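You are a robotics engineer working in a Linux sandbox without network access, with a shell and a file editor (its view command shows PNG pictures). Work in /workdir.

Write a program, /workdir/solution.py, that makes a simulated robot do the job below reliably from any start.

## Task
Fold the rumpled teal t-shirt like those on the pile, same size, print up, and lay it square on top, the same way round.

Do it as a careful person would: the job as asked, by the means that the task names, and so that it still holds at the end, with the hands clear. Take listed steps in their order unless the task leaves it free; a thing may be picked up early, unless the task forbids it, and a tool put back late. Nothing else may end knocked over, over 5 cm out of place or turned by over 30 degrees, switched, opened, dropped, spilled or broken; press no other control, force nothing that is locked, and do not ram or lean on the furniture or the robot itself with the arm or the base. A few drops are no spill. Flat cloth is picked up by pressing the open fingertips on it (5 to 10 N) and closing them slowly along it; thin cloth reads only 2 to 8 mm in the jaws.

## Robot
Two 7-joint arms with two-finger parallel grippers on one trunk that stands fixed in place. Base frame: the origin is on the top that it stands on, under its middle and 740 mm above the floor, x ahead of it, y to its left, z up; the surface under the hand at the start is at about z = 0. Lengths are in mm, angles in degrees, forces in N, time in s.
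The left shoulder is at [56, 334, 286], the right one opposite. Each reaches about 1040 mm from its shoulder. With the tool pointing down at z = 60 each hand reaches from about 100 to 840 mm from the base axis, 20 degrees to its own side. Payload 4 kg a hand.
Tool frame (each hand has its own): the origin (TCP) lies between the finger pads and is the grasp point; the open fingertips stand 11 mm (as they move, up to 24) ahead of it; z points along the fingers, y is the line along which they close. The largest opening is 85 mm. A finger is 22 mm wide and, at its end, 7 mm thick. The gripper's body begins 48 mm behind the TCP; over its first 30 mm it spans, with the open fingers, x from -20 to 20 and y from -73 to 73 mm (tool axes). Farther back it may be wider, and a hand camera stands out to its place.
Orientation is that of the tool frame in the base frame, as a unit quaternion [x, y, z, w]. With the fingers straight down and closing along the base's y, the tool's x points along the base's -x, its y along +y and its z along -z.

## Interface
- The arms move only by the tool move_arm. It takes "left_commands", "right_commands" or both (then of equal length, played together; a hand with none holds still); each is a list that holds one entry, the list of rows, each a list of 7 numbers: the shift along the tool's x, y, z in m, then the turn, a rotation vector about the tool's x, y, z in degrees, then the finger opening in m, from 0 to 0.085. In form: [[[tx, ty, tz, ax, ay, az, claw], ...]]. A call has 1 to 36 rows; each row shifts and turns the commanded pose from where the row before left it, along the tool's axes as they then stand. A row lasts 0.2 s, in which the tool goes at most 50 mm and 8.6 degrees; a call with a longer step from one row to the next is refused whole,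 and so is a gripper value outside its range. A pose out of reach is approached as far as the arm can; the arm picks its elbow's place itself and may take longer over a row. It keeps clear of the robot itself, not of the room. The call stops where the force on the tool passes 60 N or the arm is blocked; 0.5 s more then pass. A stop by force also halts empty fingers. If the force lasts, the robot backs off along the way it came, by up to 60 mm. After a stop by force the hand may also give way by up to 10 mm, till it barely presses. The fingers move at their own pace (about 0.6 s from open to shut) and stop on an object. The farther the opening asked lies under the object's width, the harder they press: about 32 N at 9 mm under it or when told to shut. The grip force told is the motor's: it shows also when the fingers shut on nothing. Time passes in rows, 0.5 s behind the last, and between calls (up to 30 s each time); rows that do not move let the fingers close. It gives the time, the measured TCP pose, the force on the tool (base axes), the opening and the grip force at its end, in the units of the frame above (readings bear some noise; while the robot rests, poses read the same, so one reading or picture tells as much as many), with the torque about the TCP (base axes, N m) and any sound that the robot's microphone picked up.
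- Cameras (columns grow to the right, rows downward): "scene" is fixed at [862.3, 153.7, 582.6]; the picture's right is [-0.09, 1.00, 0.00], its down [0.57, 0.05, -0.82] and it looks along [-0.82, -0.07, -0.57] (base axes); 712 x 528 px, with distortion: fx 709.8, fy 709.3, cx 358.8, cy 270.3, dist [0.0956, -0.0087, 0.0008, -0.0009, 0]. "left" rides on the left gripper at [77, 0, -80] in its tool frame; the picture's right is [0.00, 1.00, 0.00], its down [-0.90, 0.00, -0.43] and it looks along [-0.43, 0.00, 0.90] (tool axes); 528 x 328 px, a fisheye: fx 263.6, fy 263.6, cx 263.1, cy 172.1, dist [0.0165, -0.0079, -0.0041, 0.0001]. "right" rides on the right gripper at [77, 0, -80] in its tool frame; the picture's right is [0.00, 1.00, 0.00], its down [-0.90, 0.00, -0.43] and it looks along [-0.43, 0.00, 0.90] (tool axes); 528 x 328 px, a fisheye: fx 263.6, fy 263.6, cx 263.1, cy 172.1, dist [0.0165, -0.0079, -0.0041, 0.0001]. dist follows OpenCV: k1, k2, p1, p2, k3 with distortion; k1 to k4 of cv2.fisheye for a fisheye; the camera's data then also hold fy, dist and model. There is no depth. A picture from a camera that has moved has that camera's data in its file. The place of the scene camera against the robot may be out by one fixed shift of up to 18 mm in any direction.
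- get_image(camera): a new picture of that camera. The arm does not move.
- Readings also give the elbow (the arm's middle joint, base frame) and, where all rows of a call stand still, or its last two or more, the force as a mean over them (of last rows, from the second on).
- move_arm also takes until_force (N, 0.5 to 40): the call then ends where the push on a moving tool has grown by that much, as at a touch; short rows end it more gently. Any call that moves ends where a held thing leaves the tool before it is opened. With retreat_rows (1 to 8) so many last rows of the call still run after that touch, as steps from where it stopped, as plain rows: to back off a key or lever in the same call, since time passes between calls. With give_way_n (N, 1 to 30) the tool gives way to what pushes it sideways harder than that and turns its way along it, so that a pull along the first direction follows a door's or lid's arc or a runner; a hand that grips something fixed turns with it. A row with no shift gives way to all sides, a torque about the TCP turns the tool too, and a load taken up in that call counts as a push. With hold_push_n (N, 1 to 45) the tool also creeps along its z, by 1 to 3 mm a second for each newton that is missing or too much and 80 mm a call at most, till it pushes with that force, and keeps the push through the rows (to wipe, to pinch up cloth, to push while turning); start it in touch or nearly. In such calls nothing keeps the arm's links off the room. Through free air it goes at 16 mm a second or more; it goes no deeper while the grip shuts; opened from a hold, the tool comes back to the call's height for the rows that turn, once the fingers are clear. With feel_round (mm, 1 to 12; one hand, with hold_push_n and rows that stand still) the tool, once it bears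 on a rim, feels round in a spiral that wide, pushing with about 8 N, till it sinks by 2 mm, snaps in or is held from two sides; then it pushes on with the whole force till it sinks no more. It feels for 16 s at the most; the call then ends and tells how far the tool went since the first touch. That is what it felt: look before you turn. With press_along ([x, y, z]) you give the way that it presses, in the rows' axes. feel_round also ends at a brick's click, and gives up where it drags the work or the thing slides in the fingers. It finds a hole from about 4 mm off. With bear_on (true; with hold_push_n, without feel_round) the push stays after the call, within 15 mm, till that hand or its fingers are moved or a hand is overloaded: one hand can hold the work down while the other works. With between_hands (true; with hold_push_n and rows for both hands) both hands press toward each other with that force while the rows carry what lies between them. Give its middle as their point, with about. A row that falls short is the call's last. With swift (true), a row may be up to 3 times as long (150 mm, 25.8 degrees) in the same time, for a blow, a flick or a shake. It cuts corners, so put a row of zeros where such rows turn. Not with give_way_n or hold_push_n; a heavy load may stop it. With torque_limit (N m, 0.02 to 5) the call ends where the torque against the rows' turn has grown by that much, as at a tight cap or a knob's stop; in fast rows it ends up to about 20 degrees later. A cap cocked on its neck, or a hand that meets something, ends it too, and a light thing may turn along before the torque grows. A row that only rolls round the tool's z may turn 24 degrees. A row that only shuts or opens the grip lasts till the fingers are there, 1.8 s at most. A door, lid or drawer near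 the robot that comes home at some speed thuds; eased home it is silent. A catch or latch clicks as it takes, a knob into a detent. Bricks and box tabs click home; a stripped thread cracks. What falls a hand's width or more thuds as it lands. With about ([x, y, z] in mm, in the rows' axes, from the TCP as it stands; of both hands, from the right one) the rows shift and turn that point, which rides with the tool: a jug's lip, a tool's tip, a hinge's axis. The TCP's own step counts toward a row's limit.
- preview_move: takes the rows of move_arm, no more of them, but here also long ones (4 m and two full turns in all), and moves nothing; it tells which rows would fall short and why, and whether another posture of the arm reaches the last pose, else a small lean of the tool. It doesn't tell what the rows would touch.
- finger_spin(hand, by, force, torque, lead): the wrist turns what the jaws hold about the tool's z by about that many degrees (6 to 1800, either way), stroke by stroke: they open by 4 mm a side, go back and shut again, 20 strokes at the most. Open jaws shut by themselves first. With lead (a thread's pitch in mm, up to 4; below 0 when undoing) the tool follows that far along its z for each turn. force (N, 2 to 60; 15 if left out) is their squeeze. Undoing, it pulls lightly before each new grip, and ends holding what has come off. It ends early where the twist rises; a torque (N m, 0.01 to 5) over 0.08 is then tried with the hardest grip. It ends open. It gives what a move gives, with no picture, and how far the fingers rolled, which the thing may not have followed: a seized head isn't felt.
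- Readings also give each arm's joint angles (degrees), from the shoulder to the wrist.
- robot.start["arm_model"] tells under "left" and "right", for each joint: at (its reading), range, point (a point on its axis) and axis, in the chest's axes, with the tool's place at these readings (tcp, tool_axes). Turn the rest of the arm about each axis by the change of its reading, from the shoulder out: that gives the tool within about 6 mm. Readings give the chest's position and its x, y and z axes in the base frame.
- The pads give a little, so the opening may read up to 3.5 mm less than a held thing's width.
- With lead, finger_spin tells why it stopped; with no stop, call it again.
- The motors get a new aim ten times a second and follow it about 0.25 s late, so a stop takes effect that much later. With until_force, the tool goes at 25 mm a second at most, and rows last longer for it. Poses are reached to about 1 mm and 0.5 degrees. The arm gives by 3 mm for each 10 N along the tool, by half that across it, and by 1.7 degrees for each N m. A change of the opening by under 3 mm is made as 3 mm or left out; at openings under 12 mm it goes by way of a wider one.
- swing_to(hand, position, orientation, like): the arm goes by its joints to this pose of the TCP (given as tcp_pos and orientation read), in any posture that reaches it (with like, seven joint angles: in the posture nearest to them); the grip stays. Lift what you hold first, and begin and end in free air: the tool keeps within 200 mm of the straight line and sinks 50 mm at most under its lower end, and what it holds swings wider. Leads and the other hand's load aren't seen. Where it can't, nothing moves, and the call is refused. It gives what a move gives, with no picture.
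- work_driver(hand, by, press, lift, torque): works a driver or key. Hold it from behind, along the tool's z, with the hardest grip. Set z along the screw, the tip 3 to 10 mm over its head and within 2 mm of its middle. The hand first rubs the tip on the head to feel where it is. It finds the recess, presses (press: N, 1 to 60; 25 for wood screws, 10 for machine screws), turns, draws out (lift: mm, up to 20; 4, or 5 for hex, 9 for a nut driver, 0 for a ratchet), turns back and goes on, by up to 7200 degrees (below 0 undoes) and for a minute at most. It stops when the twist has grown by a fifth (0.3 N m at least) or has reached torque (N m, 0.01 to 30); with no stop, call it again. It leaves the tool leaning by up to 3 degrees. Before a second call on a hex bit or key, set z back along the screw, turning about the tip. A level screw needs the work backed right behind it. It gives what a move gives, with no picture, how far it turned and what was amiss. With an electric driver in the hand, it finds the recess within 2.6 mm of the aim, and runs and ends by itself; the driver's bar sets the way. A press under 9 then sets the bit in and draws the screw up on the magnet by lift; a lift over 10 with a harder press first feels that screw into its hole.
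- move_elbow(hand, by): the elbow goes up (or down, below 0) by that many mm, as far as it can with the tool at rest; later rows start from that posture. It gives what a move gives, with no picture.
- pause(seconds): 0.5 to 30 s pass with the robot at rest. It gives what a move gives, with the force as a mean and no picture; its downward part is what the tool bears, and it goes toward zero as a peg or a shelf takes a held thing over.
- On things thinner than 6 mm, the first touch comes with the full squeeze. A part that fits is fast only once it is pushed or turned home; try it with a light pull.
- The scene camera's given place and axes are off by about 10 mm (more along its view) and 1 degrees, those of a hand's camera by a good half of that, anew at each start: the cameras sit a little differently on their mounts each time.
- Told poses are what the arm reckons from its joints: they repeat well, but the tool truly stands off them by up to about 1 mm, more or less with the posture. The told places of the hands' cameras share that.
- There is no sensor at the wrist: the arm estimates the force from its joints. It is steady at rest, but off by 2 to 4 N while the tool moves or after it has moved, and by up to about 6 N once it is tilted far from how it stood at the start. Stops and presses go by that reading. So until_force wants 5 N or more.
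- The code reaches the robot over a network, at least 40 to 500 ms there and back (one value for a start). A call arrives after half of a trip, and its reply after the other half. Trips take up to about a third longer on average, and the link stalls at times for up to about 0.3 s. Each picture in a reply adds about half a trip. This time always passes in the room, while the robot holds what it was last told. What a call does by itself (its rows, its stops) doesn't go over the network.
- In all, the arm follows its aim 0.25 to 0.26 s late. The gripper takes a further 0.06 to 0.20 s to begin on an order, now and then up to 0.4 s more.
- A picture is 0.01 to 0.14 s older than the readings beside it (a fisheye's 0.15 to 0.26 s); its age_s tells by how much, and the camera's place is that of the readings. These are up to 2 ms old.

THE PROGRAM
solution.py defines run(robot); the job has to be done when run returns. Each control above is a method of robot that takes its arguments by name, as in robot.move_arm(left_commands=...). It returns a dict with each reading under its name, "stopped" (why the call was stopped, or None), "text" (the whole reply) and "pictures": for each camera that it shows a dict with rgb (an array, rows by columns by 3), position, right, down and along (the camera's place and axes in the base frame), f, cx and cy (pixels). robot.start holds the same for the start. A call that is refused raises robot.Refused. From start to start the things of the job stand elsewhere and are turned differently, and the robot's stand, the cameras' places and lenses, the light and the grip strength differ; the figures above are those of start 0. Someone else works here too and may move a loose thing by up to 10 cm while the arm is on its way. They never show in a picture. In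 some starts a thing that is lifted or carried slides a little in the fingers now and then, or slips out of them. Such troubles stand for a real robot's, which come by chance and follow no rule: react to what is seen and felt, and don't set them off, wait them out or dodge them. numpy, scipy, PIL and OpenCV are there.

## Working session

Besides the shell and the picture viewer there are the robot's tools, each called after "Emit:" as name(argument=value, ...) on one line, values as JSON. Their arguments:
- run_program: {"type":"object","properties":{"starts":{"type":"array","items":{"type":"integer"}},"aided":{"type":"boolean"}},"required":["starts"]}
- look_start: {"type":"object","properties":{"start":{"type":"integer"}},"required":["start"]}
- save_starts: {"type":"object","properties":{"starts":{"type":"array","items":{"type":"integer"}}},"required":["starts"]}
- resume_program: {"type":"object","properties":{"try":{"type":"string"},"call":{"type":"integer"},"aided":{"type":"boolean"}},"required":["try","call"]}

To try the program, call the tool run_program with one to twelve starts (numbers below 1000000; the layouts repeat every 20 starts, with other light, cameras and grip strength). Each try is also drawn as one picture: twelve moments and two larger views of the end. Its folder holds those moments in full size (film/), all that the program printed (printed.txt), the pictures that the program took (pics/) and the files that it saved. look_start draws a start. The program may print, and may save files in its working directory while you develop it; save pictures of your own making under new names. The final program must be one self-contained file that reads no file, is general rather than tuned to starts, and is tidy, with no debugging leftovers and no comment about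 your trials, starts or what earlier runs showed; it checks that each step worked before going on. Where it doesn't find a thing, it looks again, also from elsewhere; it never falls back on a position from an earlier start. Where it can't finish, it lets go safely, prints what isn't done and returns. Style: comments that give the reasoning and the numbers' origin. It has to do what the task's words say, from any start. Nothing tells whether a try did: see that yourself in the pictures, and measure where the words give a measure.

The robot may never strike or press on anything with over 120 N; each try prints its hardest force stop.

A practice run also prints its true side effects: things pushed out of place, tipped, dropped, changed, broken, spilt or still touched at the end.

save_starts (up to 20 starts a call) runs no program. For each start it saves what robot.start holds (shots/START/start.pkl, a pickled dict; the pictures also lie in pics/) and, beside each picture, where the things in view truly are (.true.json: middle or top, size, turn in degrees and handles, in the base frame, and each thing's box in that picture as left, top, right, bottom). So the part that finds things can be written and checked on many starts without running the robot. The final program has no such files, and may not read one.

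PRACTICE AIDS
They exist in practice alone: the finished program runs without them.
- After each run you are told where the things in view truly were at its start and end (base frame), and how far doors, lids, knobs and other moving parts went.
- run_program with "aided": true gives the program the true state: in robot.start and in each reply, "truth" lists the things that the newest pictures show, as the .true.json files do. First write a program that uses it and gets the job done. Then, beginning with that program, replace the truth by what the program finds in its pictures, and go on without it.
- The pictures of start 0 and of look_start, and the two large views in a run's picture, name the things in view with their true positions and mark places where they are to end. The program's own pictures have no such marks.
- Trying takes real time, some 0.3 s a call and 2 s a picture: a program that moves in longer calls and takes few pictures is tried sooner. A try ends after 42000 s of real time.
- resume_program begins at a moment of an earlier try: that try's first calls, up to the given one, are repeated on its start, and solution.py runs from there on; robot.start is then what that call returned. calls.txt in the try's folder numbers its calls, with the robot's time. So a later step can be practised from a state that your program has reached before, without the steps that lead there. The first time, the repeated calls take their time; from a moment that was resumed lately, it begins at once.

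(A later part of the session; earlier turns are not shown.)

```bash
cd /workdir; cat > tmp/geo.py <<'EOF'
import numpy as np, cv2
def project(pic, P):
    P=np.asarray(P,float)
    d=P-np.asarray(pic['position'])
    x=d@np.asarray(pic['right']); y=d@np.asarray(pic['down']); z=d@np.asarray(pic['along'])
    k=pic['dist']
    if pic['model']=='fisheye':
        r=np.hypot(x,y)+1e-9; th=np.arctan2(r,z); t2=th*th
        td=th*(1+t2*(k[0]+t2*(k[1]+t2*(k[2]+t2*k[3]))))
        u=pic['cx']+pic['f']*td*x/r; v=pic['cy']+pic['fy']*td*y/r
        ok=th<1.2
    else:
        zz=np.maximum(z,1e-3); a=x/zz;b=y/zz;r2=a*a+b*b
        g=1+r2*(k[0]+r2*(k[1]+r2*k[4]))
        u=pic['cx']+pic['f']*(a*g+2*k[2]*a*b+k[3]*(r2+2*a*a)); v=pic['cy']+pic['fy']*(b*g+k[2]*(r2+2*b*b)+2*k[3]*a*b)
        ok=(z>1)&(r2<1)
    return u,v,ok
def ortho(pic,x0,x1,y0,y1,res,z=0):
    xs=np.arange(x1,x0,-res); ys=np.arange(y1,y0,-res)
    X,Y=np.meshgrid(xs,ys,indexing='ij')
    u,v,ok=project(pic,np.stack([X,Y,np.full_like(X,z)],-1))
    u=np.where(ok,u,-10);v=np.where(ok,v,-10)
    return cv2.remap(pic['rgb'],u.astype(np.float32),v.astype(np.float32),cv2.INTER_LINEAR)
EOF
python3 -c "
import sys; sys.path.insert(0,'tmp')
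from geo import *
import pickle
ims=[]
for i in range(20):
    s=pickle.load(open(f'shots/{i}/start.pkl','rb'))
    out=None
    for c in ['right','left','scene']:
        o=ortho(s['pictures'][c],-500.,1100.,-1000.,1000.,5.)
        if out is None: out=o
        else:
            hsv=cv2.cvtColor(o,cv2.COLOR_RGB2HSV)
            m=(hsv[...,1]>110)&(hsv[...,2]>60)|(out.sum(-1)==0)
            out[m]=o[m]
    out=out[...,::-1].copy()
    for (x,y) in [(0,0),(60,330),(60,-330)]:
        cv2.circle(out,(int((1000-y)/5),int((1100-x)/5)),9,(255,0,0),2)
    cv2.putText(out,str(i),(5,25),0,0.9,(0,0,255),2)
    ims.append(out)
cv2.imwrite('tmp/top.png',np.vstack([np.hstack(ims[r*4:r*4+4]) for r in range(5)]))
"
```

```text
(no output)
```

View /workdir/tmp/top.png

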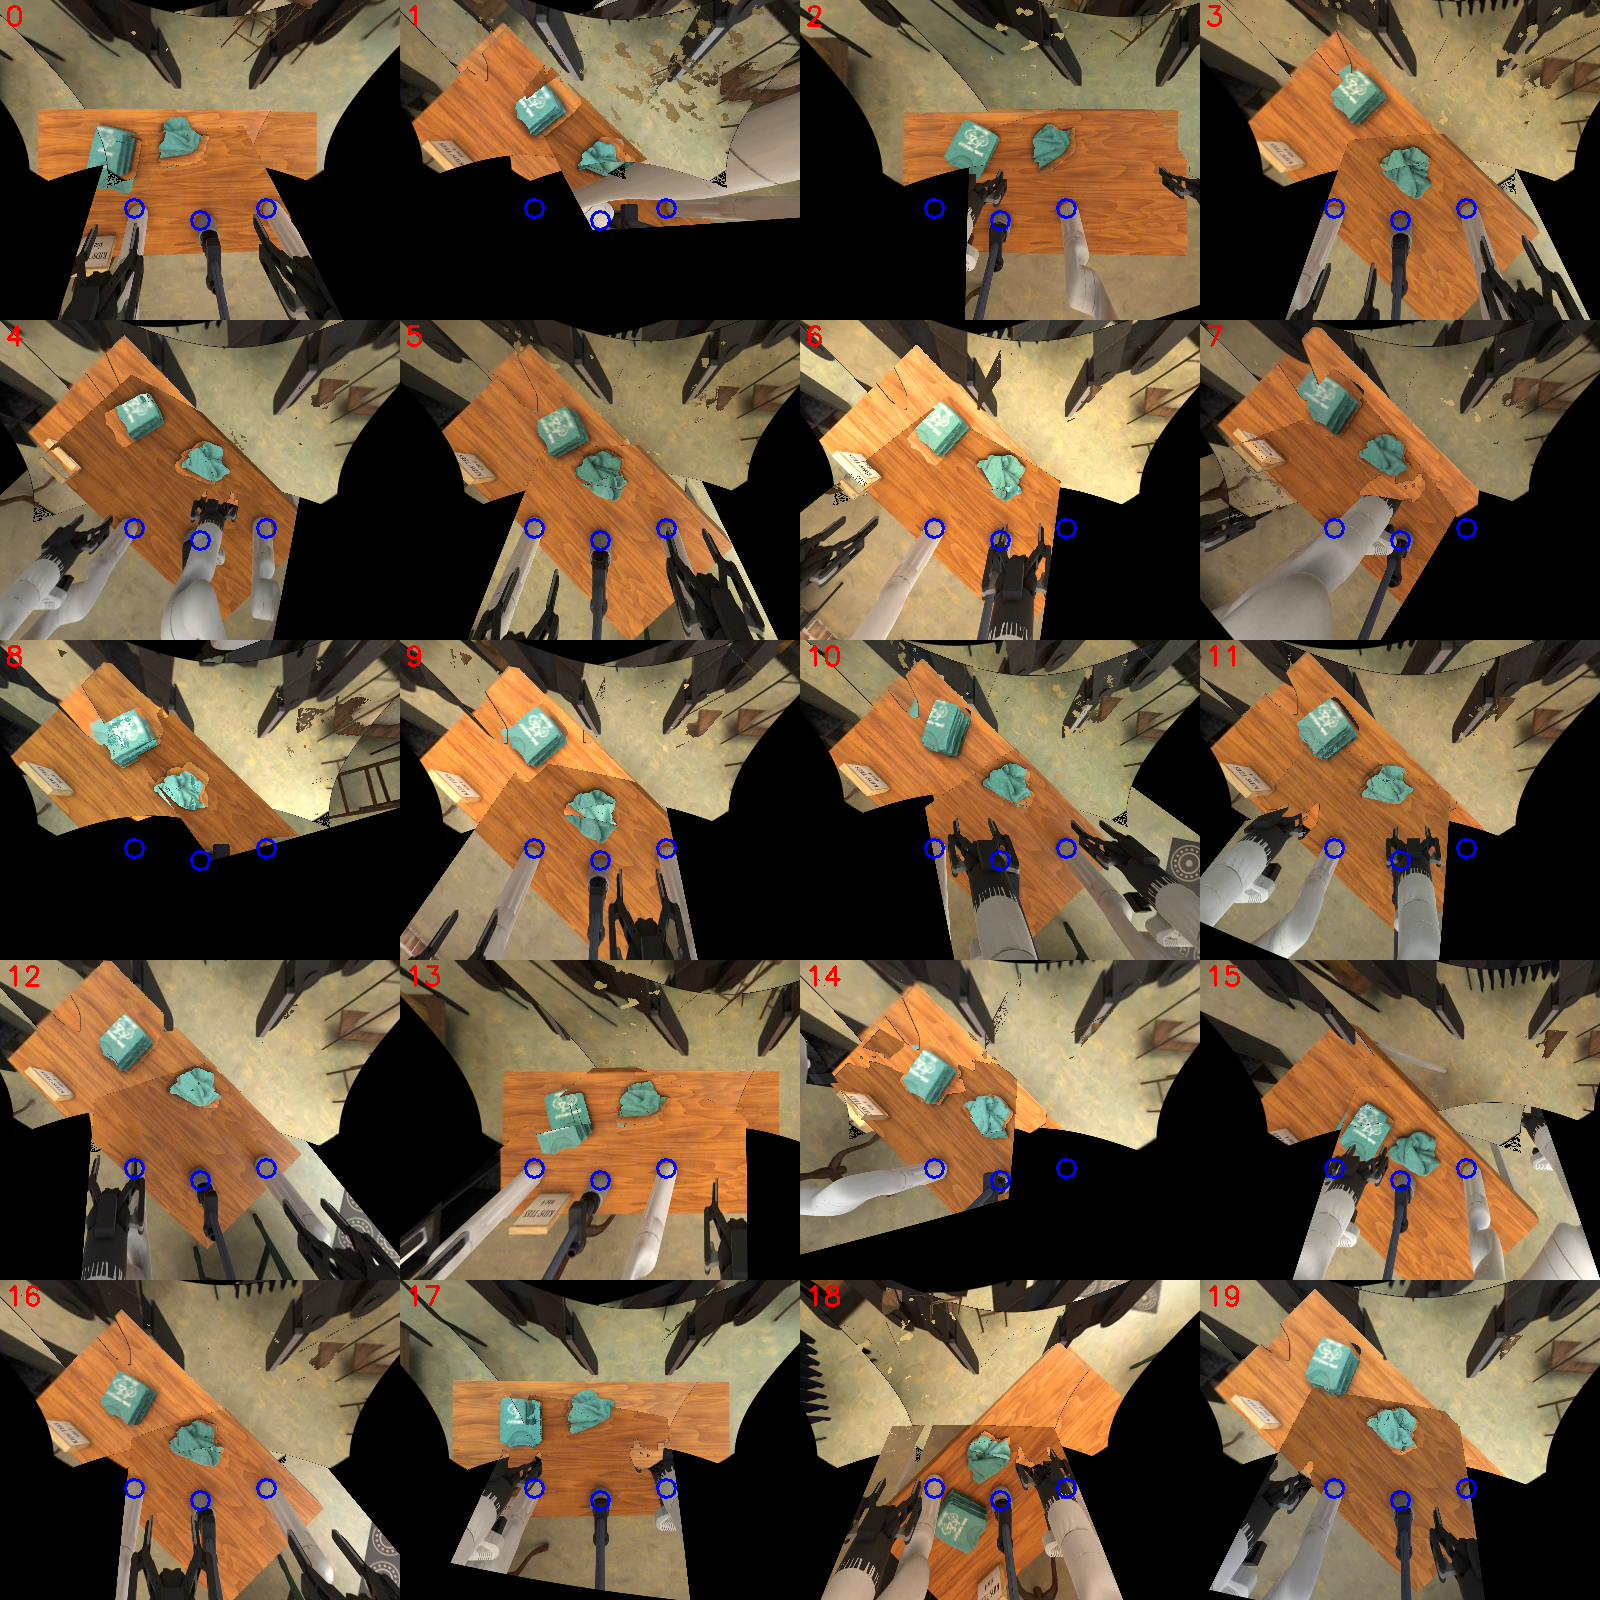

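```bash
cd /workdir; mkdir -p dev; cat > dev/lib0.py <<'EOF'
import numpy as np, cv2, time, pickle
from scipy.spatial.transform import Rotation as Rot, Slerp
HANDS=('left','right')
def down(yaw, pitch=0., roll=0.):
    R0=np.diag([-1.,1.,-1.])
    return Rot.from_euler('z',yaw,degrees=True).as_matrix()@R0@Rot.from_euler('YX',[pitch,roll],degrees=True).as_matrix()
class Bot:
    def __init__(s,robot):
        s.r=robot; s.st=robot.start; s.claw={h:(0.085 if s.st[h+'_gripper_width']>80 else 0. if s.st[h+'_gripper_force']>5 else s.st[h+'_gripper_width']/1000) for h in HANDS}; s.n=0; s.t0=time.time()
    def pos(s,h): return np.array(s.st[h+'_tcp_pos'],float)
    def rot(s,h): return Rot.from_quat(s.st[h+'_orientation']).as_matrix()
    def log(s,tag):
        st=s.st
        print(f"[{tag}] t={st['time_s']} real={time.time()-s.t0:.0f} stop={st.get('stopped')}")
        for h in HANDS: print('    ',h,st[h+'_tcp_pos'],'F',st[h+'_force'],'w',st[h+'_gripper_width'],st[h+'_gripper_force'],'q',st[h+'_joint angles'])
        extra=[l for l in st['text'].split('\n') if not l.startswith(('left_','right_','time_s','chest'))]
        if extra: print('    ',extra)
        for t in st.get('truth',[]) or []:
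            if t['name']=='toddler t-shirt': print('    ',{k:v for k,v in t.items() if k not in('box','name')})
    def rows(s,h,poses):
        p,R=s.pos(h),s.rot(h); out=[]
        for (p1,R1,c) in poses:
            d=R.T@(p1-p)/1000; rv=Rot.from_matrix(R.T@R1).as_rotvec(degrees=True)
            out.append([*map(float,d),*map(float,rv),float(c)]); p,R=p1,R1
        return out
    def go(s,tag='',step=45.,turn=8.,minrows=1,hold=0,kw={},**way):
        """way: hand=[(pos,R or None,claw or None),...]"""
        cur={h:(s.pos(h),s.rot(h),s.claw[h]) for h in way}; seq={h:[] for h in way}
        for i in range(len(next(iter(way.values())))):
            tg={}; n=minrows
            for h in way:
                p,R,c=way[h][i]; p0,R0,c0=cur[h]
                p=p0 if p is None else np.array(p,float); R=R0 if R is None else R; c=c0 if c is None else c
                rv=Rot.from_matrix(R0.T@R).as_rotvec()
                n=max(n,int(np.ceil(np.linalg.norm(p-p0)/step)),int(np.ceil(np.degrees(np.linalg.norm(rv))/turn)))
                tg[h]=(p,R,c,rv)
            for h in way:
                p,R,c,rv=tg[h]; p0,R0,c0=cur[h]
                for k in range(1,n+1):
                    seq[h].append((p0+(p-p0)*k/n,R0@Rot.from_rotvec(rv*k/n).as_matrix(),c0+(c-c0)*k/n))
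                cur[h]=(p,R,c)
        for h in way: seq[h]+= [seq[h][-1]]*hold
        allrows={h:s.rows(h,seq[h]) for h in way}
        N=len(next(iter(seq.values())))
        for a in range(0,N,36):
            s.st=s.r.move_arm(**{h+'_commands':[allrows[h][a:a+36]] for h in way},**kw)
            if s.st['stopped']: break
        for h in way: s.claw[h]=cur[h][2]
        s.log(tag); return s.st
    def swing(s,h,p,R,like=None,tag='swing'):
        kw={} if like is None else {'like':list(map(float,like))}
        s.st=s.r.swing_to(hand=h,position=list(map(float,p)),orientation=list(map(float,Rot.from_matrix(R).as_quat())),**kw); s.log(tag)
    def pic(s,cam,name=None):
        st=s.r.get_image(camera=cam); p=st['pictures'][cam]
        s.n+=1
        pickle.dump({'pic':p,'truth':st.get('truth'),'st':{k:v for k,v in st.items() if k not in('pictures','truth')}},open(f'p{s.n:02d}_{name or cam}.pkl','wb'))
        print('pic',s.n,name or cam,'t',st.get('time_s'),f'real={time.time()-s.t0:.0f}',[{k:v for k,v in t.items() if k not in('box','name')} for t in (st.get('truth') or []) if t['name']=='toddler t-shirt'])
        return p
EOF
cat > dev/e1.py <<'EOF'
def run(robot):
    b=Bot(robot)
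    print(type(robot.start.get('truth')), robot.start.get('truth'))
    b.go('aside',left=[((400,420,350),None,None)],right=[((400,100,250),down(0,0),None)])
    print(b.st['pictures'].keys() if 'pictures' in b.st else None)
    b.pic('right')
    b.go('down',right=[((400,110,90),None,0.06)])
    b.go('touch',right=[((400,110,10),None,None)],kw=dict(until_force=6))
    b.pic('scene')
    b.go('close',right=[(None,None,0.)],minrows=6,hold=2)
    b.pic('right')
    b.go('lift',right=[((400,50,300),None,None)])
    b.pic('scene')
    b.go('lift',right=[((380,-50,560),down(0,-40),None)])
    b.pic('scene')
    b.pic('left')
EOF
cat dev/lib0.py dev/e1.py > solution.py
```

```text
(no output)
```

Emit:
run_program(starts=[0], aided=true)

```text
start 0: the program ran to its end; ended at 18 s after 12 calls; force stops 0; side effects: kids tee is still touched; picture: runs/003_start0/film.png
truly, at the start (base frame, mm): toddler t-shirt middle [400.0, 119.0, 26.0], its own corners (two of the hem, then the upper outer ends) [[383.0, 126.0, 1.0], [413.0, 67.0, 1.0], [432.0, 29.0, 5.0], [339.0, 196.0, 1.0]], the middle of its top edge [393.0, 4.0, 1.0], 24% lying open; folded toddler t-shirt middle [341.0, 417.0, 52.0], turned 77.0 degrees; folded toddler t-shirt middle [332.0, 427.0, 31.0], turned 78.0 degrees; folded toddler t-shirt middle [337.0, 419.0, 10.0], turned 76.0 degrees
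truly, at the end (base frame, mm): toddler t-shirt middle [408.0, -43.0, 496.0], its own corners (two of the hem, then the upper outer ends) [[465.0, -34.0, 321.0], [428.0, -32.0, 468.0], [453.0, -78.0, 495.0], [379.0, -23.0, 424.0]], the middle of its top edge [434.0, -112.0, 457.0], 14% lying open; folded toddler t-shirt middle [341.0, 417.0, 52.0], turned 77.0 degrees; folded toddler t-shirt middle [332.0, 427.0, 31.0], turned 78.0 degrees; folded toddler t-shirt middle [337.0, 419.0, 10.0], turned 76.0 degrees
, 17.0, 10.0], [506.0, 75.0, 5.0]], 'top_z': 57.0, 'own_corners': [[375.0, 123.0, 1.0], [413.0, 73.0, 1.0], [429.0, 40.0, 9.0], [338.0, 196.0, 1.0]], 'lies_open': 0.22, 'neck': [396.0, 9.0, 2.0]}]
[lift] t=14.3 real=146 stop=None
     left [401.0, 419.7, 350.1] F [0.7, -0.7, -0.6] w 85.1 0.2 q [-73.7, 30.3, -93.5, 91.2, 30.4, 90.6, 160.2]
     right [399.6, 49.0, 295.2] F [-0.7, -0.3, 0.7] w 14.4 30.9 q [53.4, 28.3, 9.3, 71.3, -4.5, 80.9, 135.4]
     ["right joints allow a turn about the tool's z of: [350.0, -50.0]"]
     {'centre': [393.0, 58.0, 227.0], 'corners': [[331.0, 125.0, 203.0], [312.0, 33.0, 266.0], [472.0, 3.0, 186.0], [452.0, 108.0, 203.0]], 'top_z': 305.0, 'own_corners': [[403.0, 91.0, 43.0], [386.0, 62.0, 191.0], [424.0, 23.0, 197.0], [346.0, 73.0, 185.0]], 'lies_open': 0.14, 'neck': [385.0, -15.0, 181.0]}
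pic 4 scene t None real=150 [{'centre': [393.0, 58.0, 227.0], 'corners': [[449.0, 112.0, 187.0], [318.0, 102.0, 185.0], [355.0, -11.0, 217.0], [476.0, 8.0, 179.0]], 'top_z': 306.0, 'own_corners': [[399.0, 94.0, 43.0], [386.0, 63.0, 191.0], [423.0, 24.0, 197.0], [345.0, 74.0, 185.0]], 'lies_open': 0.14, 'neck': [384.0, -13.0, 180.0]}]
[lift] t=16.9 real=181 stop=None
     left [401.0, 419.7, 350.0] F [0.6, -0.5, -0.6] w 85.1 0.1 q [-73.7, 30.4, -93.5, 91.2, 30.4, 90.6, 160.2]
     right [379.5, -50.1, 559.4] F [-1.0, -0.5, -1.1] w 14.1 30.7 q [70.7, 0.2, 4.3, 73.2, 36.0, 88.2, 118.8]
     ["right joints allow a turn about the tool's z of: [290.0, -50.0]"]
     {'centre': [408.0, -43.0, 496.0], 'corners': [[362.0, 22.0, 436.0], [324.0, -69.0, 496.0], [491.0, -102.0, 503.0], [480.0, -2.0, 418.0]], 'top_z': 576.0, 'own_corners': [[467.0, -41.0, 322.0], [428.0, -33.0, 468.0], [454.0, -77.0, 495.0], [379.0, -25.0, 424.0]], 'lies_open': 0.14, 'neck': [435.0, -109.0, 455.0]}
pic 5 scene t None real=185 [{'centre': [408.0, -43.0, 496.0], 'corners': [[362.0, 21.0, 436.0], [325.0, -69.0, 497.0], [491.0, -101.0, 503.0], [482.0, 2.0, 420.0]], 'top_z': 576.0, 'own_corners': [[473.0, -31.0, 323.0], [428.0, -32.0, 469.0], [454.0, -78.0, 496.0], [379.0, -24.0, 425.0]], 'lies_open': 0.14, 'neck': [435.0, -110.0, 457.0]}]
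pic 6 left t None real=191 [{'centre': [408.0, -43.0, 496.0], 'corners': [[361.0, 22.0, 436.0], [325.0, -69.0, 497.0], [490.0, -101.0, 501.0], [480.0, 2.0, 419.0]], 'top_z': 576.0, 'own_corners': [[467.0, -32.0, 321.0], [427.0, -32.0, 468.0], [453.0, -78.0, 495.0], [379.0, -24.0, 424.0]], 'lies_open': 0.14, 'neck': [434.0, -113.0, 457.0]}]
```

```bash
cd /workdir; ls -R runs/003_start0 | head -70; cat runs/003_start0/calls.txt; cat runs/003_start0/printed.txt | cut -c1-330
```

```text
runs/003_start0:
calls.txt
film
film.png
p01_right.pkl
p02_scene.pkl
p03_right.pkl
p04_scene.pkl
p05_scene.pkl
p06_left.pkl
pics
printed.txt
solution.py

runs/003_start0/film:
00_0s.png
01_8s.png
02_8s.png
03_8s.png
04_8s.png
05_14s.png
06_14s.png
07_15s.png
08_15s.png
09_17s.png
10_17s.png
11_18s.png

runs/003_start0/pics:
000_left.json
000_left.png
000_right.json
000_right.png
000_scene.json
000_scene.png
002_right.json
002_right.png
006_scene.json
006_scene.png
008_right.json
008_right.png
011_scene.json
011_scene.png
013_scene.json
013_scene.png
014_left.json
014_left.png
1 2.4 s move_arm
2 2.7 s get_image
3 4.4 s move_arm
4 7.8 s move_arm
5 8.1 s get_image
6 11.8 s move_arm
7 12.0 s get_image
8 14.3 s move_arm
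9 14.6 s get_image
10 16.9 s move_arm
11 17.2 s get_image
12 17.6 s get_image
<class 'list'> [{'name': 'toddler t-shirt', 'centre': [400.0, 119.0, 26.0], 'corners': [[468.0, 193.0, 31.0], [307.0, 216.0, 7.0], [359.0, 12.0, 8.0], [509.0, 76.0, 5.0]], 'top_z': 73.0, 'own_corners': [[383.0, 126.0, 1.0], [413.0, 67.0, 1.0], [432.0, 29.0, 5.0], [339.0, 196.0, 1.0]], 'lies_open': 0.24, 'neck': [393.0, 4.0, 1.0]
[aside] t=2.4 real=1 stop=None
     left [401.1, 419.6, 350.1] F [0.7, -0.7, -0.6] w 85.1 0.0 q [-73.6, 30.3, -93.5, 91.1, 30.4, 90.6, 160.2]
     right [399.9, 99.7, 249.9] F [-2.2, 0.6, 1.9] w 85.1 0.1 q [57.2, 35.0, 10.5, 68.4, -6.0, 77.1, 132.7]
     ["left joints allow a turn about the tool's z of: [40.0, -360.0]", "right joints allow a turn about the tool's z of: [340.0, -50.0]"]
     {'centre': [400.0, 119.0, 26.0], 'corners': [[468.0, 193.0, 31.0], [307.0, 216.0, 7.0], [359.0, 12.0, 8.0], [509.0, 76.0, 5.0]], 'top_z': 73.0, 'own_corners': [[383.0, 126.0, 1.0], [413.0, 67.0, 1.0], [432.0, 29.0, 5.0], [339.0, 196.0, 1.0]], 'lies_open': 0.24, 'neck': [393.0, 4.0, 1.0]}
dict_keys([])
pic 1 right t None real=2 [{'centre': [400.0, 119.0, 26.0], 'corners': [[468.0, 193.0, 31.0], [307.0, 216.0, 7.0], [359.0, 12.0, 8.0], [509.0, 76.0, 5.0]], 'top_z': 73.0, 'own_corners': [[383.0, 126.0, 1.0], [413.0, 67.0, 1.0], [432.0, 29.0, 5.0], [339.0, 196.0, 1.0]], 'lies_open': 0.24, 'neck': [393.0, 4.0, 1.0]}]
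[down] t=4.4 real=4 stop=None
     left [401.0, 419.7, 350.1] F [0.7, -0.6, -0.6] w 85.1 0.2 q [-73.7, 30.3, -93.5, 91.2, 30.4, 90.6, 160.2]
     right [399.8, 110.3, 90.2] F [-0.1, -1.3, 3.1] w 60.5 0.0 q [57.1, 45.3, 9.0, 80.2, -8.0, 55.0, 133.8]
     ["right joints allow a turn about the tool's z of: [350.0, -90.0]"]
     {'centre': [400.0, 119.0, 26.0], 'corners': [[468.0, 193.0, 31.0], [307.0, 216.0, 7.0], [359.0, 12.0, 8.0], [509.0, 76.0, 5.0]], 'top_z': 73.0, 'own_corners': [[383.0, 126.0, 1.0], [413.0, 67.0, 1.0], [432.0, 29.0, 5.0], [339.0, 196.0, 1.0]], 'lies_open': 0.24, 'neck': [393.0, 4.0, 1.0]}
[touch] t=7.8 real=33 stop=stopped in row 2 (right hand): the force on the tool changed by as much as was asked; the commanded pose now lies on the row's line, as far along as the tool got
     left [400.9, 419.7, 350.1] F [0.6, -0.7, -0.6] w 85.1 0.1 q [-73.7, 30.3, -93.5, 91.2, 30.4, 90.6, 160.2]
     right [400.8, 110.5, 35.7] F [-1.4, 0.9, 6.3] w 60.8 0.6 q [56.1, 50.1, 7.3, 82.0, -7.7, 48.3, 133.7]
     ["right joints allow a turn about the tool's z of: [350.0, -90.0]", "stopped in row 2 (right hand): the force on the tool changed by as much as was asked; the commanded pose now lies on the row's line, as far along as the tool got"]
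     {'centre': [399.0, 119.0, 16.0], 'corners': [[468.0, 185.0, 28.0], [303.0, 218.0, 9.0], [358.0, 10.0, 9.0], [506.0, 75.0, 4.0]], 'top_z': 54.0, 'own_corners': [[379.0, 123.0, 1.0], [413.0, 66.0, 1.0], [432.0, 29.0, 5.0], [339.0, 196.0, 1.0]], 'lies_open': 0.24, 'neck': [393.0, 2.0, 1.0]}
pic 2 scene t None real=38 [{'centre': [399.0, 119.0, 16.0], 'corners': [[468.0, 185.0, 28.0], [303.0, 218.0, 9.0], [358.0, 10.0, 9.0], [506.0, 75.0, 4.0]], 'top_z': 54.0, 'own_corners': [[379.0, 123.0, 1.0], [413.0, 66.0, 1.0], [432.0, 29.0, 5.0], [339.0, 196.0, 1.0]], 'lies_open': 0.24, 'neck': [393.0, 2.0, 1.0]}]
[close] t=11.8 real=104 stop=None
     left [400.9, 419.7, 350.2] F [0.6, -0.6, -0.6] w 85.1 0.0 q [-73.7, 30.3, -93.5, 91.2, 30.4, 90.6, 160.2]
     right [400.8, 109.3, 39.5] F [-0.8, -1.3, 12.0] w 14.7 31.8 q [56.3, 49.7, 7.4, 82.0, -7.4, 48.8, 133.3]
     ["right joints allow a turn about the tool's z of: [350.0, -90.0]"]
     {'centre': [399.0, 119.0, 17.0], 'corners': [[484.0, 169.0, 31.0], [301.0, 214.0, 8.0], [362.0, 17.0, 10.0], [506.0, 75.0, 5.0]], 'top_z': 57.0, 'own_corners': [[375.0, 123.0, 1.0], [413.0, 73.0, 1.0], [429.0, 40.0, 9.0], [338.0, 196.0, 1.0]], 'lies_open': 0.22, 'neck': [396.0, 9.0, 2.0]}
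pic 3 right t None real=109 [{'centre': [399.0, 119.0, 17.0], 'corners': [[484.0, 169.0, 30.0], [301.0, 214.0, 8.0], [362.0, 17.0, 10.0], [506.0, 75.0, 5.0]], 'top_z': 57.0, 'own_corners': [[375.0, 123.0, 1.0], [413.0, 73.0, 1.0], [429.0, 40.0, 9.0], [338.0, 196.0, 1.0]], 'lies_open': 0.22, 'neck': [396.0, 9.0, 2.0]}]
[lift] t=14.3 real=146 stop=None
     left [401.0, 419.7, 350.1] F [0.7, -0.7, -0.6] w 85.1 0.2 q [-73.7, 30.3, -93.5, 91.2, 30.4, 90.6, 160.2]
     right [399.6, 49.0, 295.2] F [-0.7, -0.3, 0.7] w 14.4 30.9 q [53.4, 28.3, 9.3, 71.3, -4.5, 80.9, 135.4]
     ["right joints allow a turn about the tool's z of: [350.0, -50.0]"]
     {'centre': [393.0, 58.0, 227.0], 'corners': [[331.0, 125.0, 203.0], [312.0, 33.0, 266.0], [472.0, 3.0, 186.0], [452.0, 108.0, 203.0]], 'top_z': 305.0, 'own_corners': [[403.0, 91.0, 43.0], [386.0, 62.0, 191.0], [424.0, 23.0, 197.0], [346.0, 73.0, 185.0]], 'lies_open': 0.14, 'neck': [385.0, -15.0, 181.0]}
pic 4 scene t None real=150 [{'centre': [393.0, 58.0, 227.0], 'corners': [[449.0, 112.0, 187.0], [318.0, 102.0, 185.0], [355.0, -11.0, 217.0], [476.0, 8.0, 179.0]], 'top_z': 306.0, 'own_corners': [[399.0, 94.0, 43.0], [386.0, 63.0, 191.0], [423.0, 24.0, 197.0], [345.0, 74.0, 185.0]], 'lies_open': 0.14, 'neck': [384.0, -13.0, 180
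[lift] t=16.9 real=181 stop=None
     left [401.0, 419.7, 350.0] F [0.6, -0.5, -0.6] w 85.1 0.1 q [-73.7, 30.4, -93.5, 91.2, 30.4, 90.6, 160.2]
     right [379.5, -50.1, 559.4] F [-1.0, -0.5, -1.1] w 14.1 30.7 q [70.7, 0.2, 4.3, 73.2, 36.0, 88.2, 118.8]
     ["right joints allow a turn about the tool's z of: [290.0, -50.0]"]
     {'centre': [408.0, -43.0, 496.0], 'corners': [[362.0, 22.0, 436.0], [324.0, -69.0, 496.0], [491.0, -102.0, 503.0], [480.0, -2.0, 418.0]], 'top_z': 576.0, 'own_corners': [[467.0, -41.0, 322.0], [428.0, -33.0, 468.0], [454.0, -77.0, 495.0], [379.0, -25.0, 424.0]], 'lies_open': 0.14, 'neck': [435.0, -109.0, 455.0]}
pic 5 scene t None real=185 [{'centre': [408.0, -43.0, 496.0], 'corners': [[362.0, 21.0, 436.0], [325.0, -69.0, 497.0], [491.0, -101.0, 503.0], [482.0, 2.0, 420.0]], 'top_z': 576.0, 'own_corners': [[473.0, -31.0, 323.0], [428.0, -32.0, 469.0], [454.0, -78.0, 496.0], [379.0, -24.0, 425.0]], 'lies_open': 0.14, 'neck': [435.0, -110
pic 6 left t None real=191 [{'centre': [408.0, -43.0, 496.0], 'corners': [[361.0, 22.0, 436.0], [325.0, -69.0, 497.0], [490.0, -101.0, 501.0], [480.0, 2.0, 419.0]], 'top_z': 576.0, 'own_corners': [[467.0, -32.0, 321.0], [427.0, -32.0, 468.0], [453.0, -78.0, 495.0], [379.0, -24.0, 424.0]], 'lies_open': 0.14, 'neck': [434.0, -113.
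```

View /workdir/runs/003_start0/film.png

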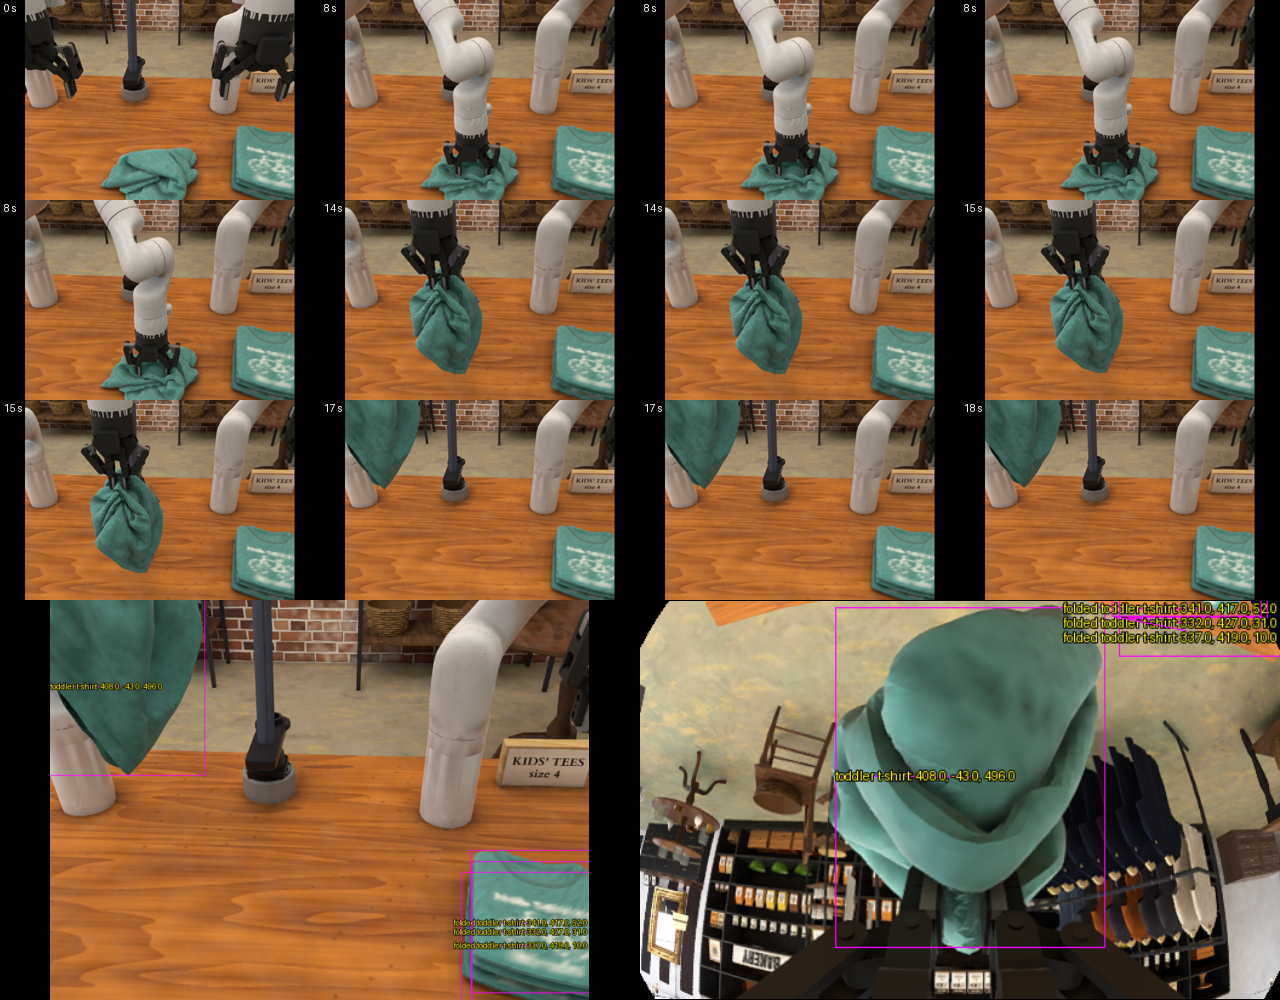

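```bash
cd /workdir; python3 -c "
import cv2,numpy as np
a=cv2.imread('runs/003_start0/pics/002_right.png');b=cv2.imread('runs/003_start0/pics/008_right.png')
c=cv2.imread('runs/003_start0/pics/011_scene.png')[100:500,150:500]
d=cv2.imread('shots/15/pics/000_scene.png')[280:480,510:712]
top=cv2.resize(np.hstack([a,b]),None,fx=1.5,fy=1.5,interpolation=cv2.INTER_CUBIC)
c=cv2.resize(c,(700,800),interpolation=cv2.INTER_CUBIC);d=cv2.resize(d,(884,800),interpolation=cv2.INTER_CUBIC)
cv2.imwrite('tmp/a.png',np.vstack([top,np.hstack([c,d])]))
"
```

```text
(no output)
```

View /workdir/tmp/a.png

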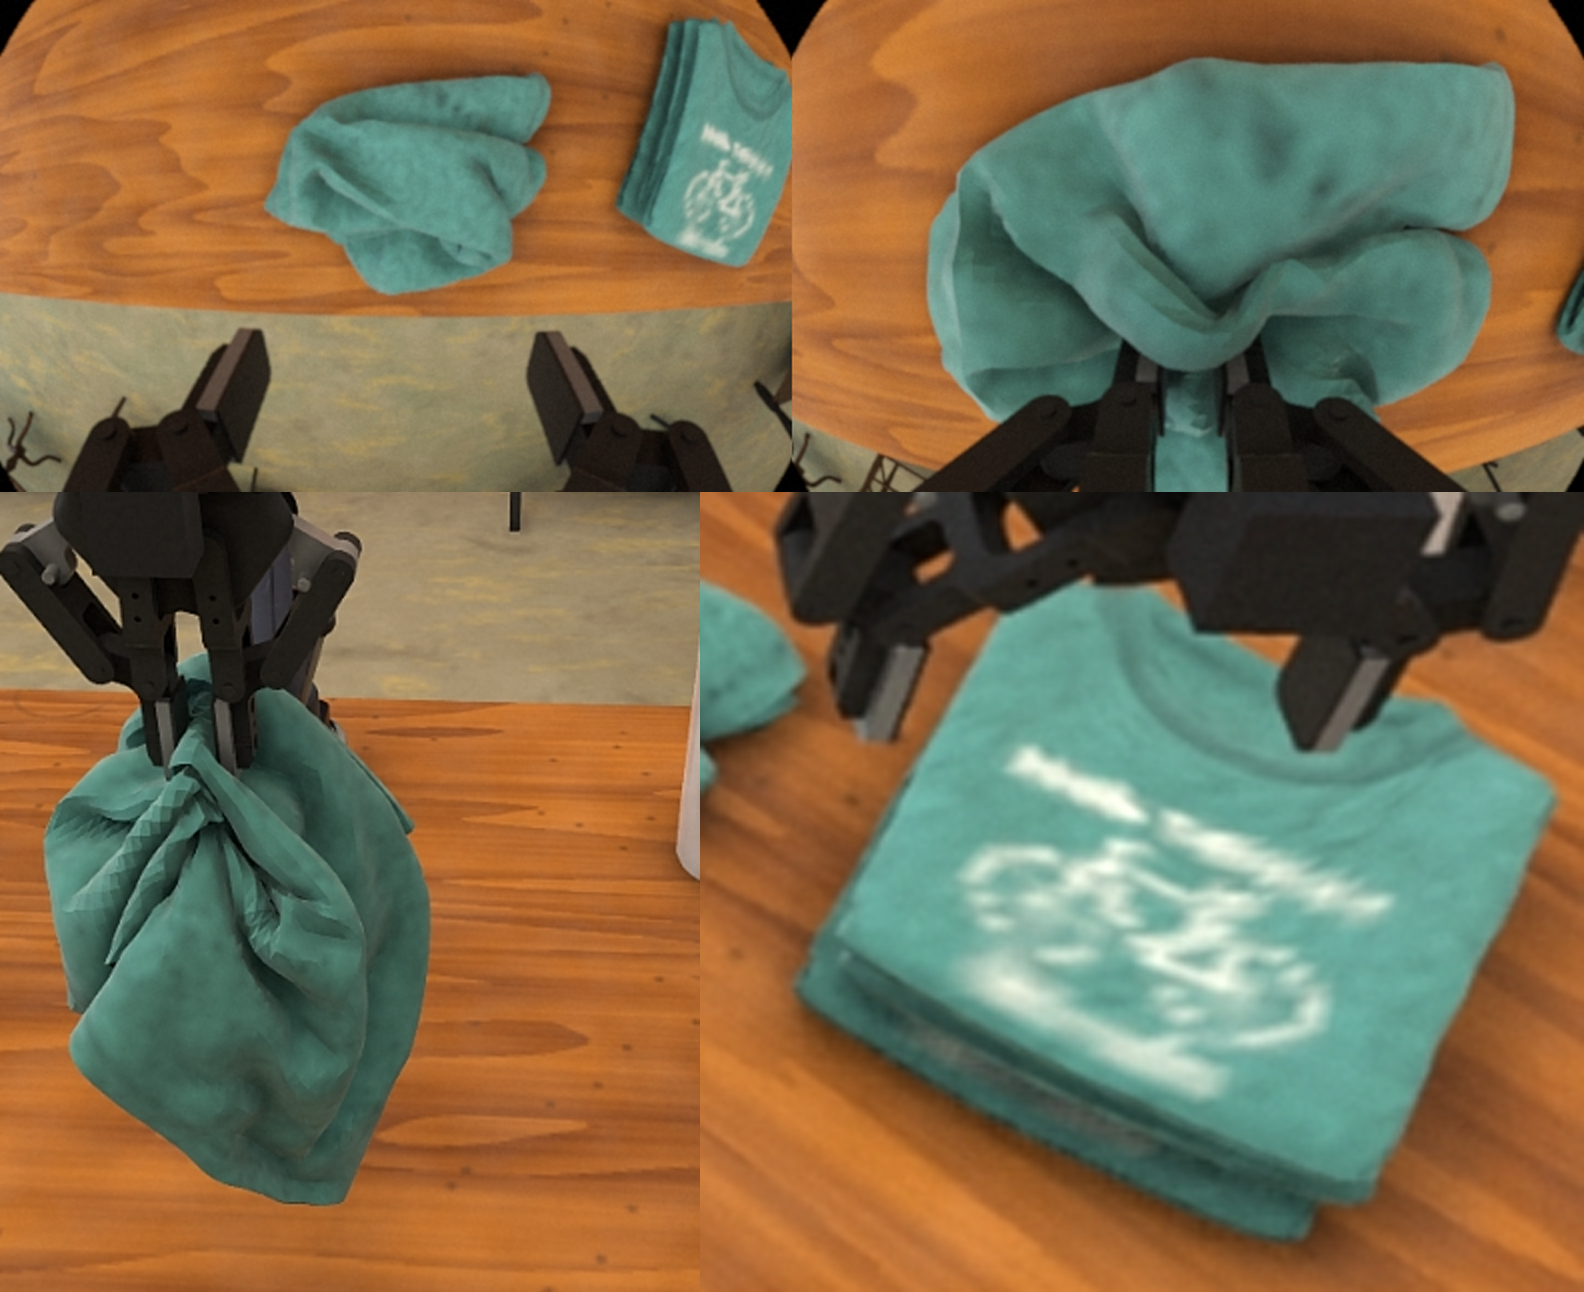

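```bash
cd /workdir; cat >> dev/lib0.py <<'EOF'
def ori(head,tilt=0.,spin=0.):
    t=np.radians(tilt)
    R=np.array([[np.cos(t),0,np.sin(t)],[0,-1,0],[np.sin(t),0,-np.cos(t)]])
    return Rot.from_euler('z',head,degrees=True).as_matrix()@R@Rot.from_euler('z',spin,degrees=True).as_matrix()
BASE={'left':np.array([60.,330.]),'right':np.array([60.,-330.])}
def az(h,p):
    d=np.array(p[:2])-BASE[h]; return np.degrees(np.arctan2(d[1],d[0]))
def natural(b,h,p,R):
    b.swing(h,p,R,like=[-az(h,p),20,0,80,0,70,0])
def shirt(b):
    for cam in ('scene','left','right'):
        st=b.r.get_image(camera=cam)
        for t in st.get('truth') or []:
            if t['name']=='toddler t-shirt': return t
def tsh(b):
    for t in b.st.get('truth') or []:
        if t['name']=='toddler t-shirt': return t
def near(h,p,head):
    a=az(h,p); return a+(head-a+90)%180-90
def pinch(b,h,p,head,w=0.04,z=23.,tag='pinch',top=110):
    R=ori(near(h,p,head))
    b.go(tag+' down',**{h:[((p[0],p[1],top),R,w),((p[0],p[1],45),R,w),((p[0],p[1],z),R,w)]})
    b.go(tag+' close',minrows=3,**{h:[((p[0],p[1],z),R,0.)]})
    return R
EOF
cat > dev/e2.py <<'EOF'
def run(robot):
    b=Bot(robot)
    t=[t for t in robot.start['truth'] if t['name']=='toddler t-shirt'][0]
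    c=np.array(t['centre']); oc=np.array(t['own_corners']); neck=np.array(t['neck'])
    mode={400:'A',436:'B',371:'C',401:'D'}[int(c[0])]
    print('mode',mode)
    y0=c[1]-100 if mode in 'AB' else c[1]-20
    natural(b,'left',(380,max(y0+330,150),330),ori(0,0))
    natural(b,'right',(430,min(y0-330,-450),330),ori(0,0))
    if mode in 'AB':
        h,o='left','right'
        d=oc[3,:2]-c[:2]; d/=np.linalg.norm(d); p=oc[3,:2]-d*10
        head=np.degrees(np.arctan2(d[1],d[0]))+(90 if mode=='A' else 0)
        pinch(b,h,p,head)
    elif mode=='C':
        h,o='left','right'; p=c[:2]
        pinch(b,h,p,0,w=0.03,z=62,top=130)
    else:
        h,o='left','right'
        d=neck[:2]-c[:2]; d/=np.linalg.norm(d); p=neck[:2]-d*5
        pinch(b,h,p,np.degrees(np.arctan2(d[1],d[0]))+90)
    b.pic(h)
    P=np.array([400,y0,720.]); 
    b.go('lift',**{h:[((p[0],p[1],250),None,None),(P,ori(az(h,P),80),None)], o:[(None,None,None),((400,y0-420,330),ori(80,85) if mode in 'AB' else ori(80,70),0.085)]},hold=2)
    b.pic(o); b.pic('scene'); b.pic(h)
EOF
cat dev/lib0.py dev/e2.py > solution.py
```

```text
(no output)
```

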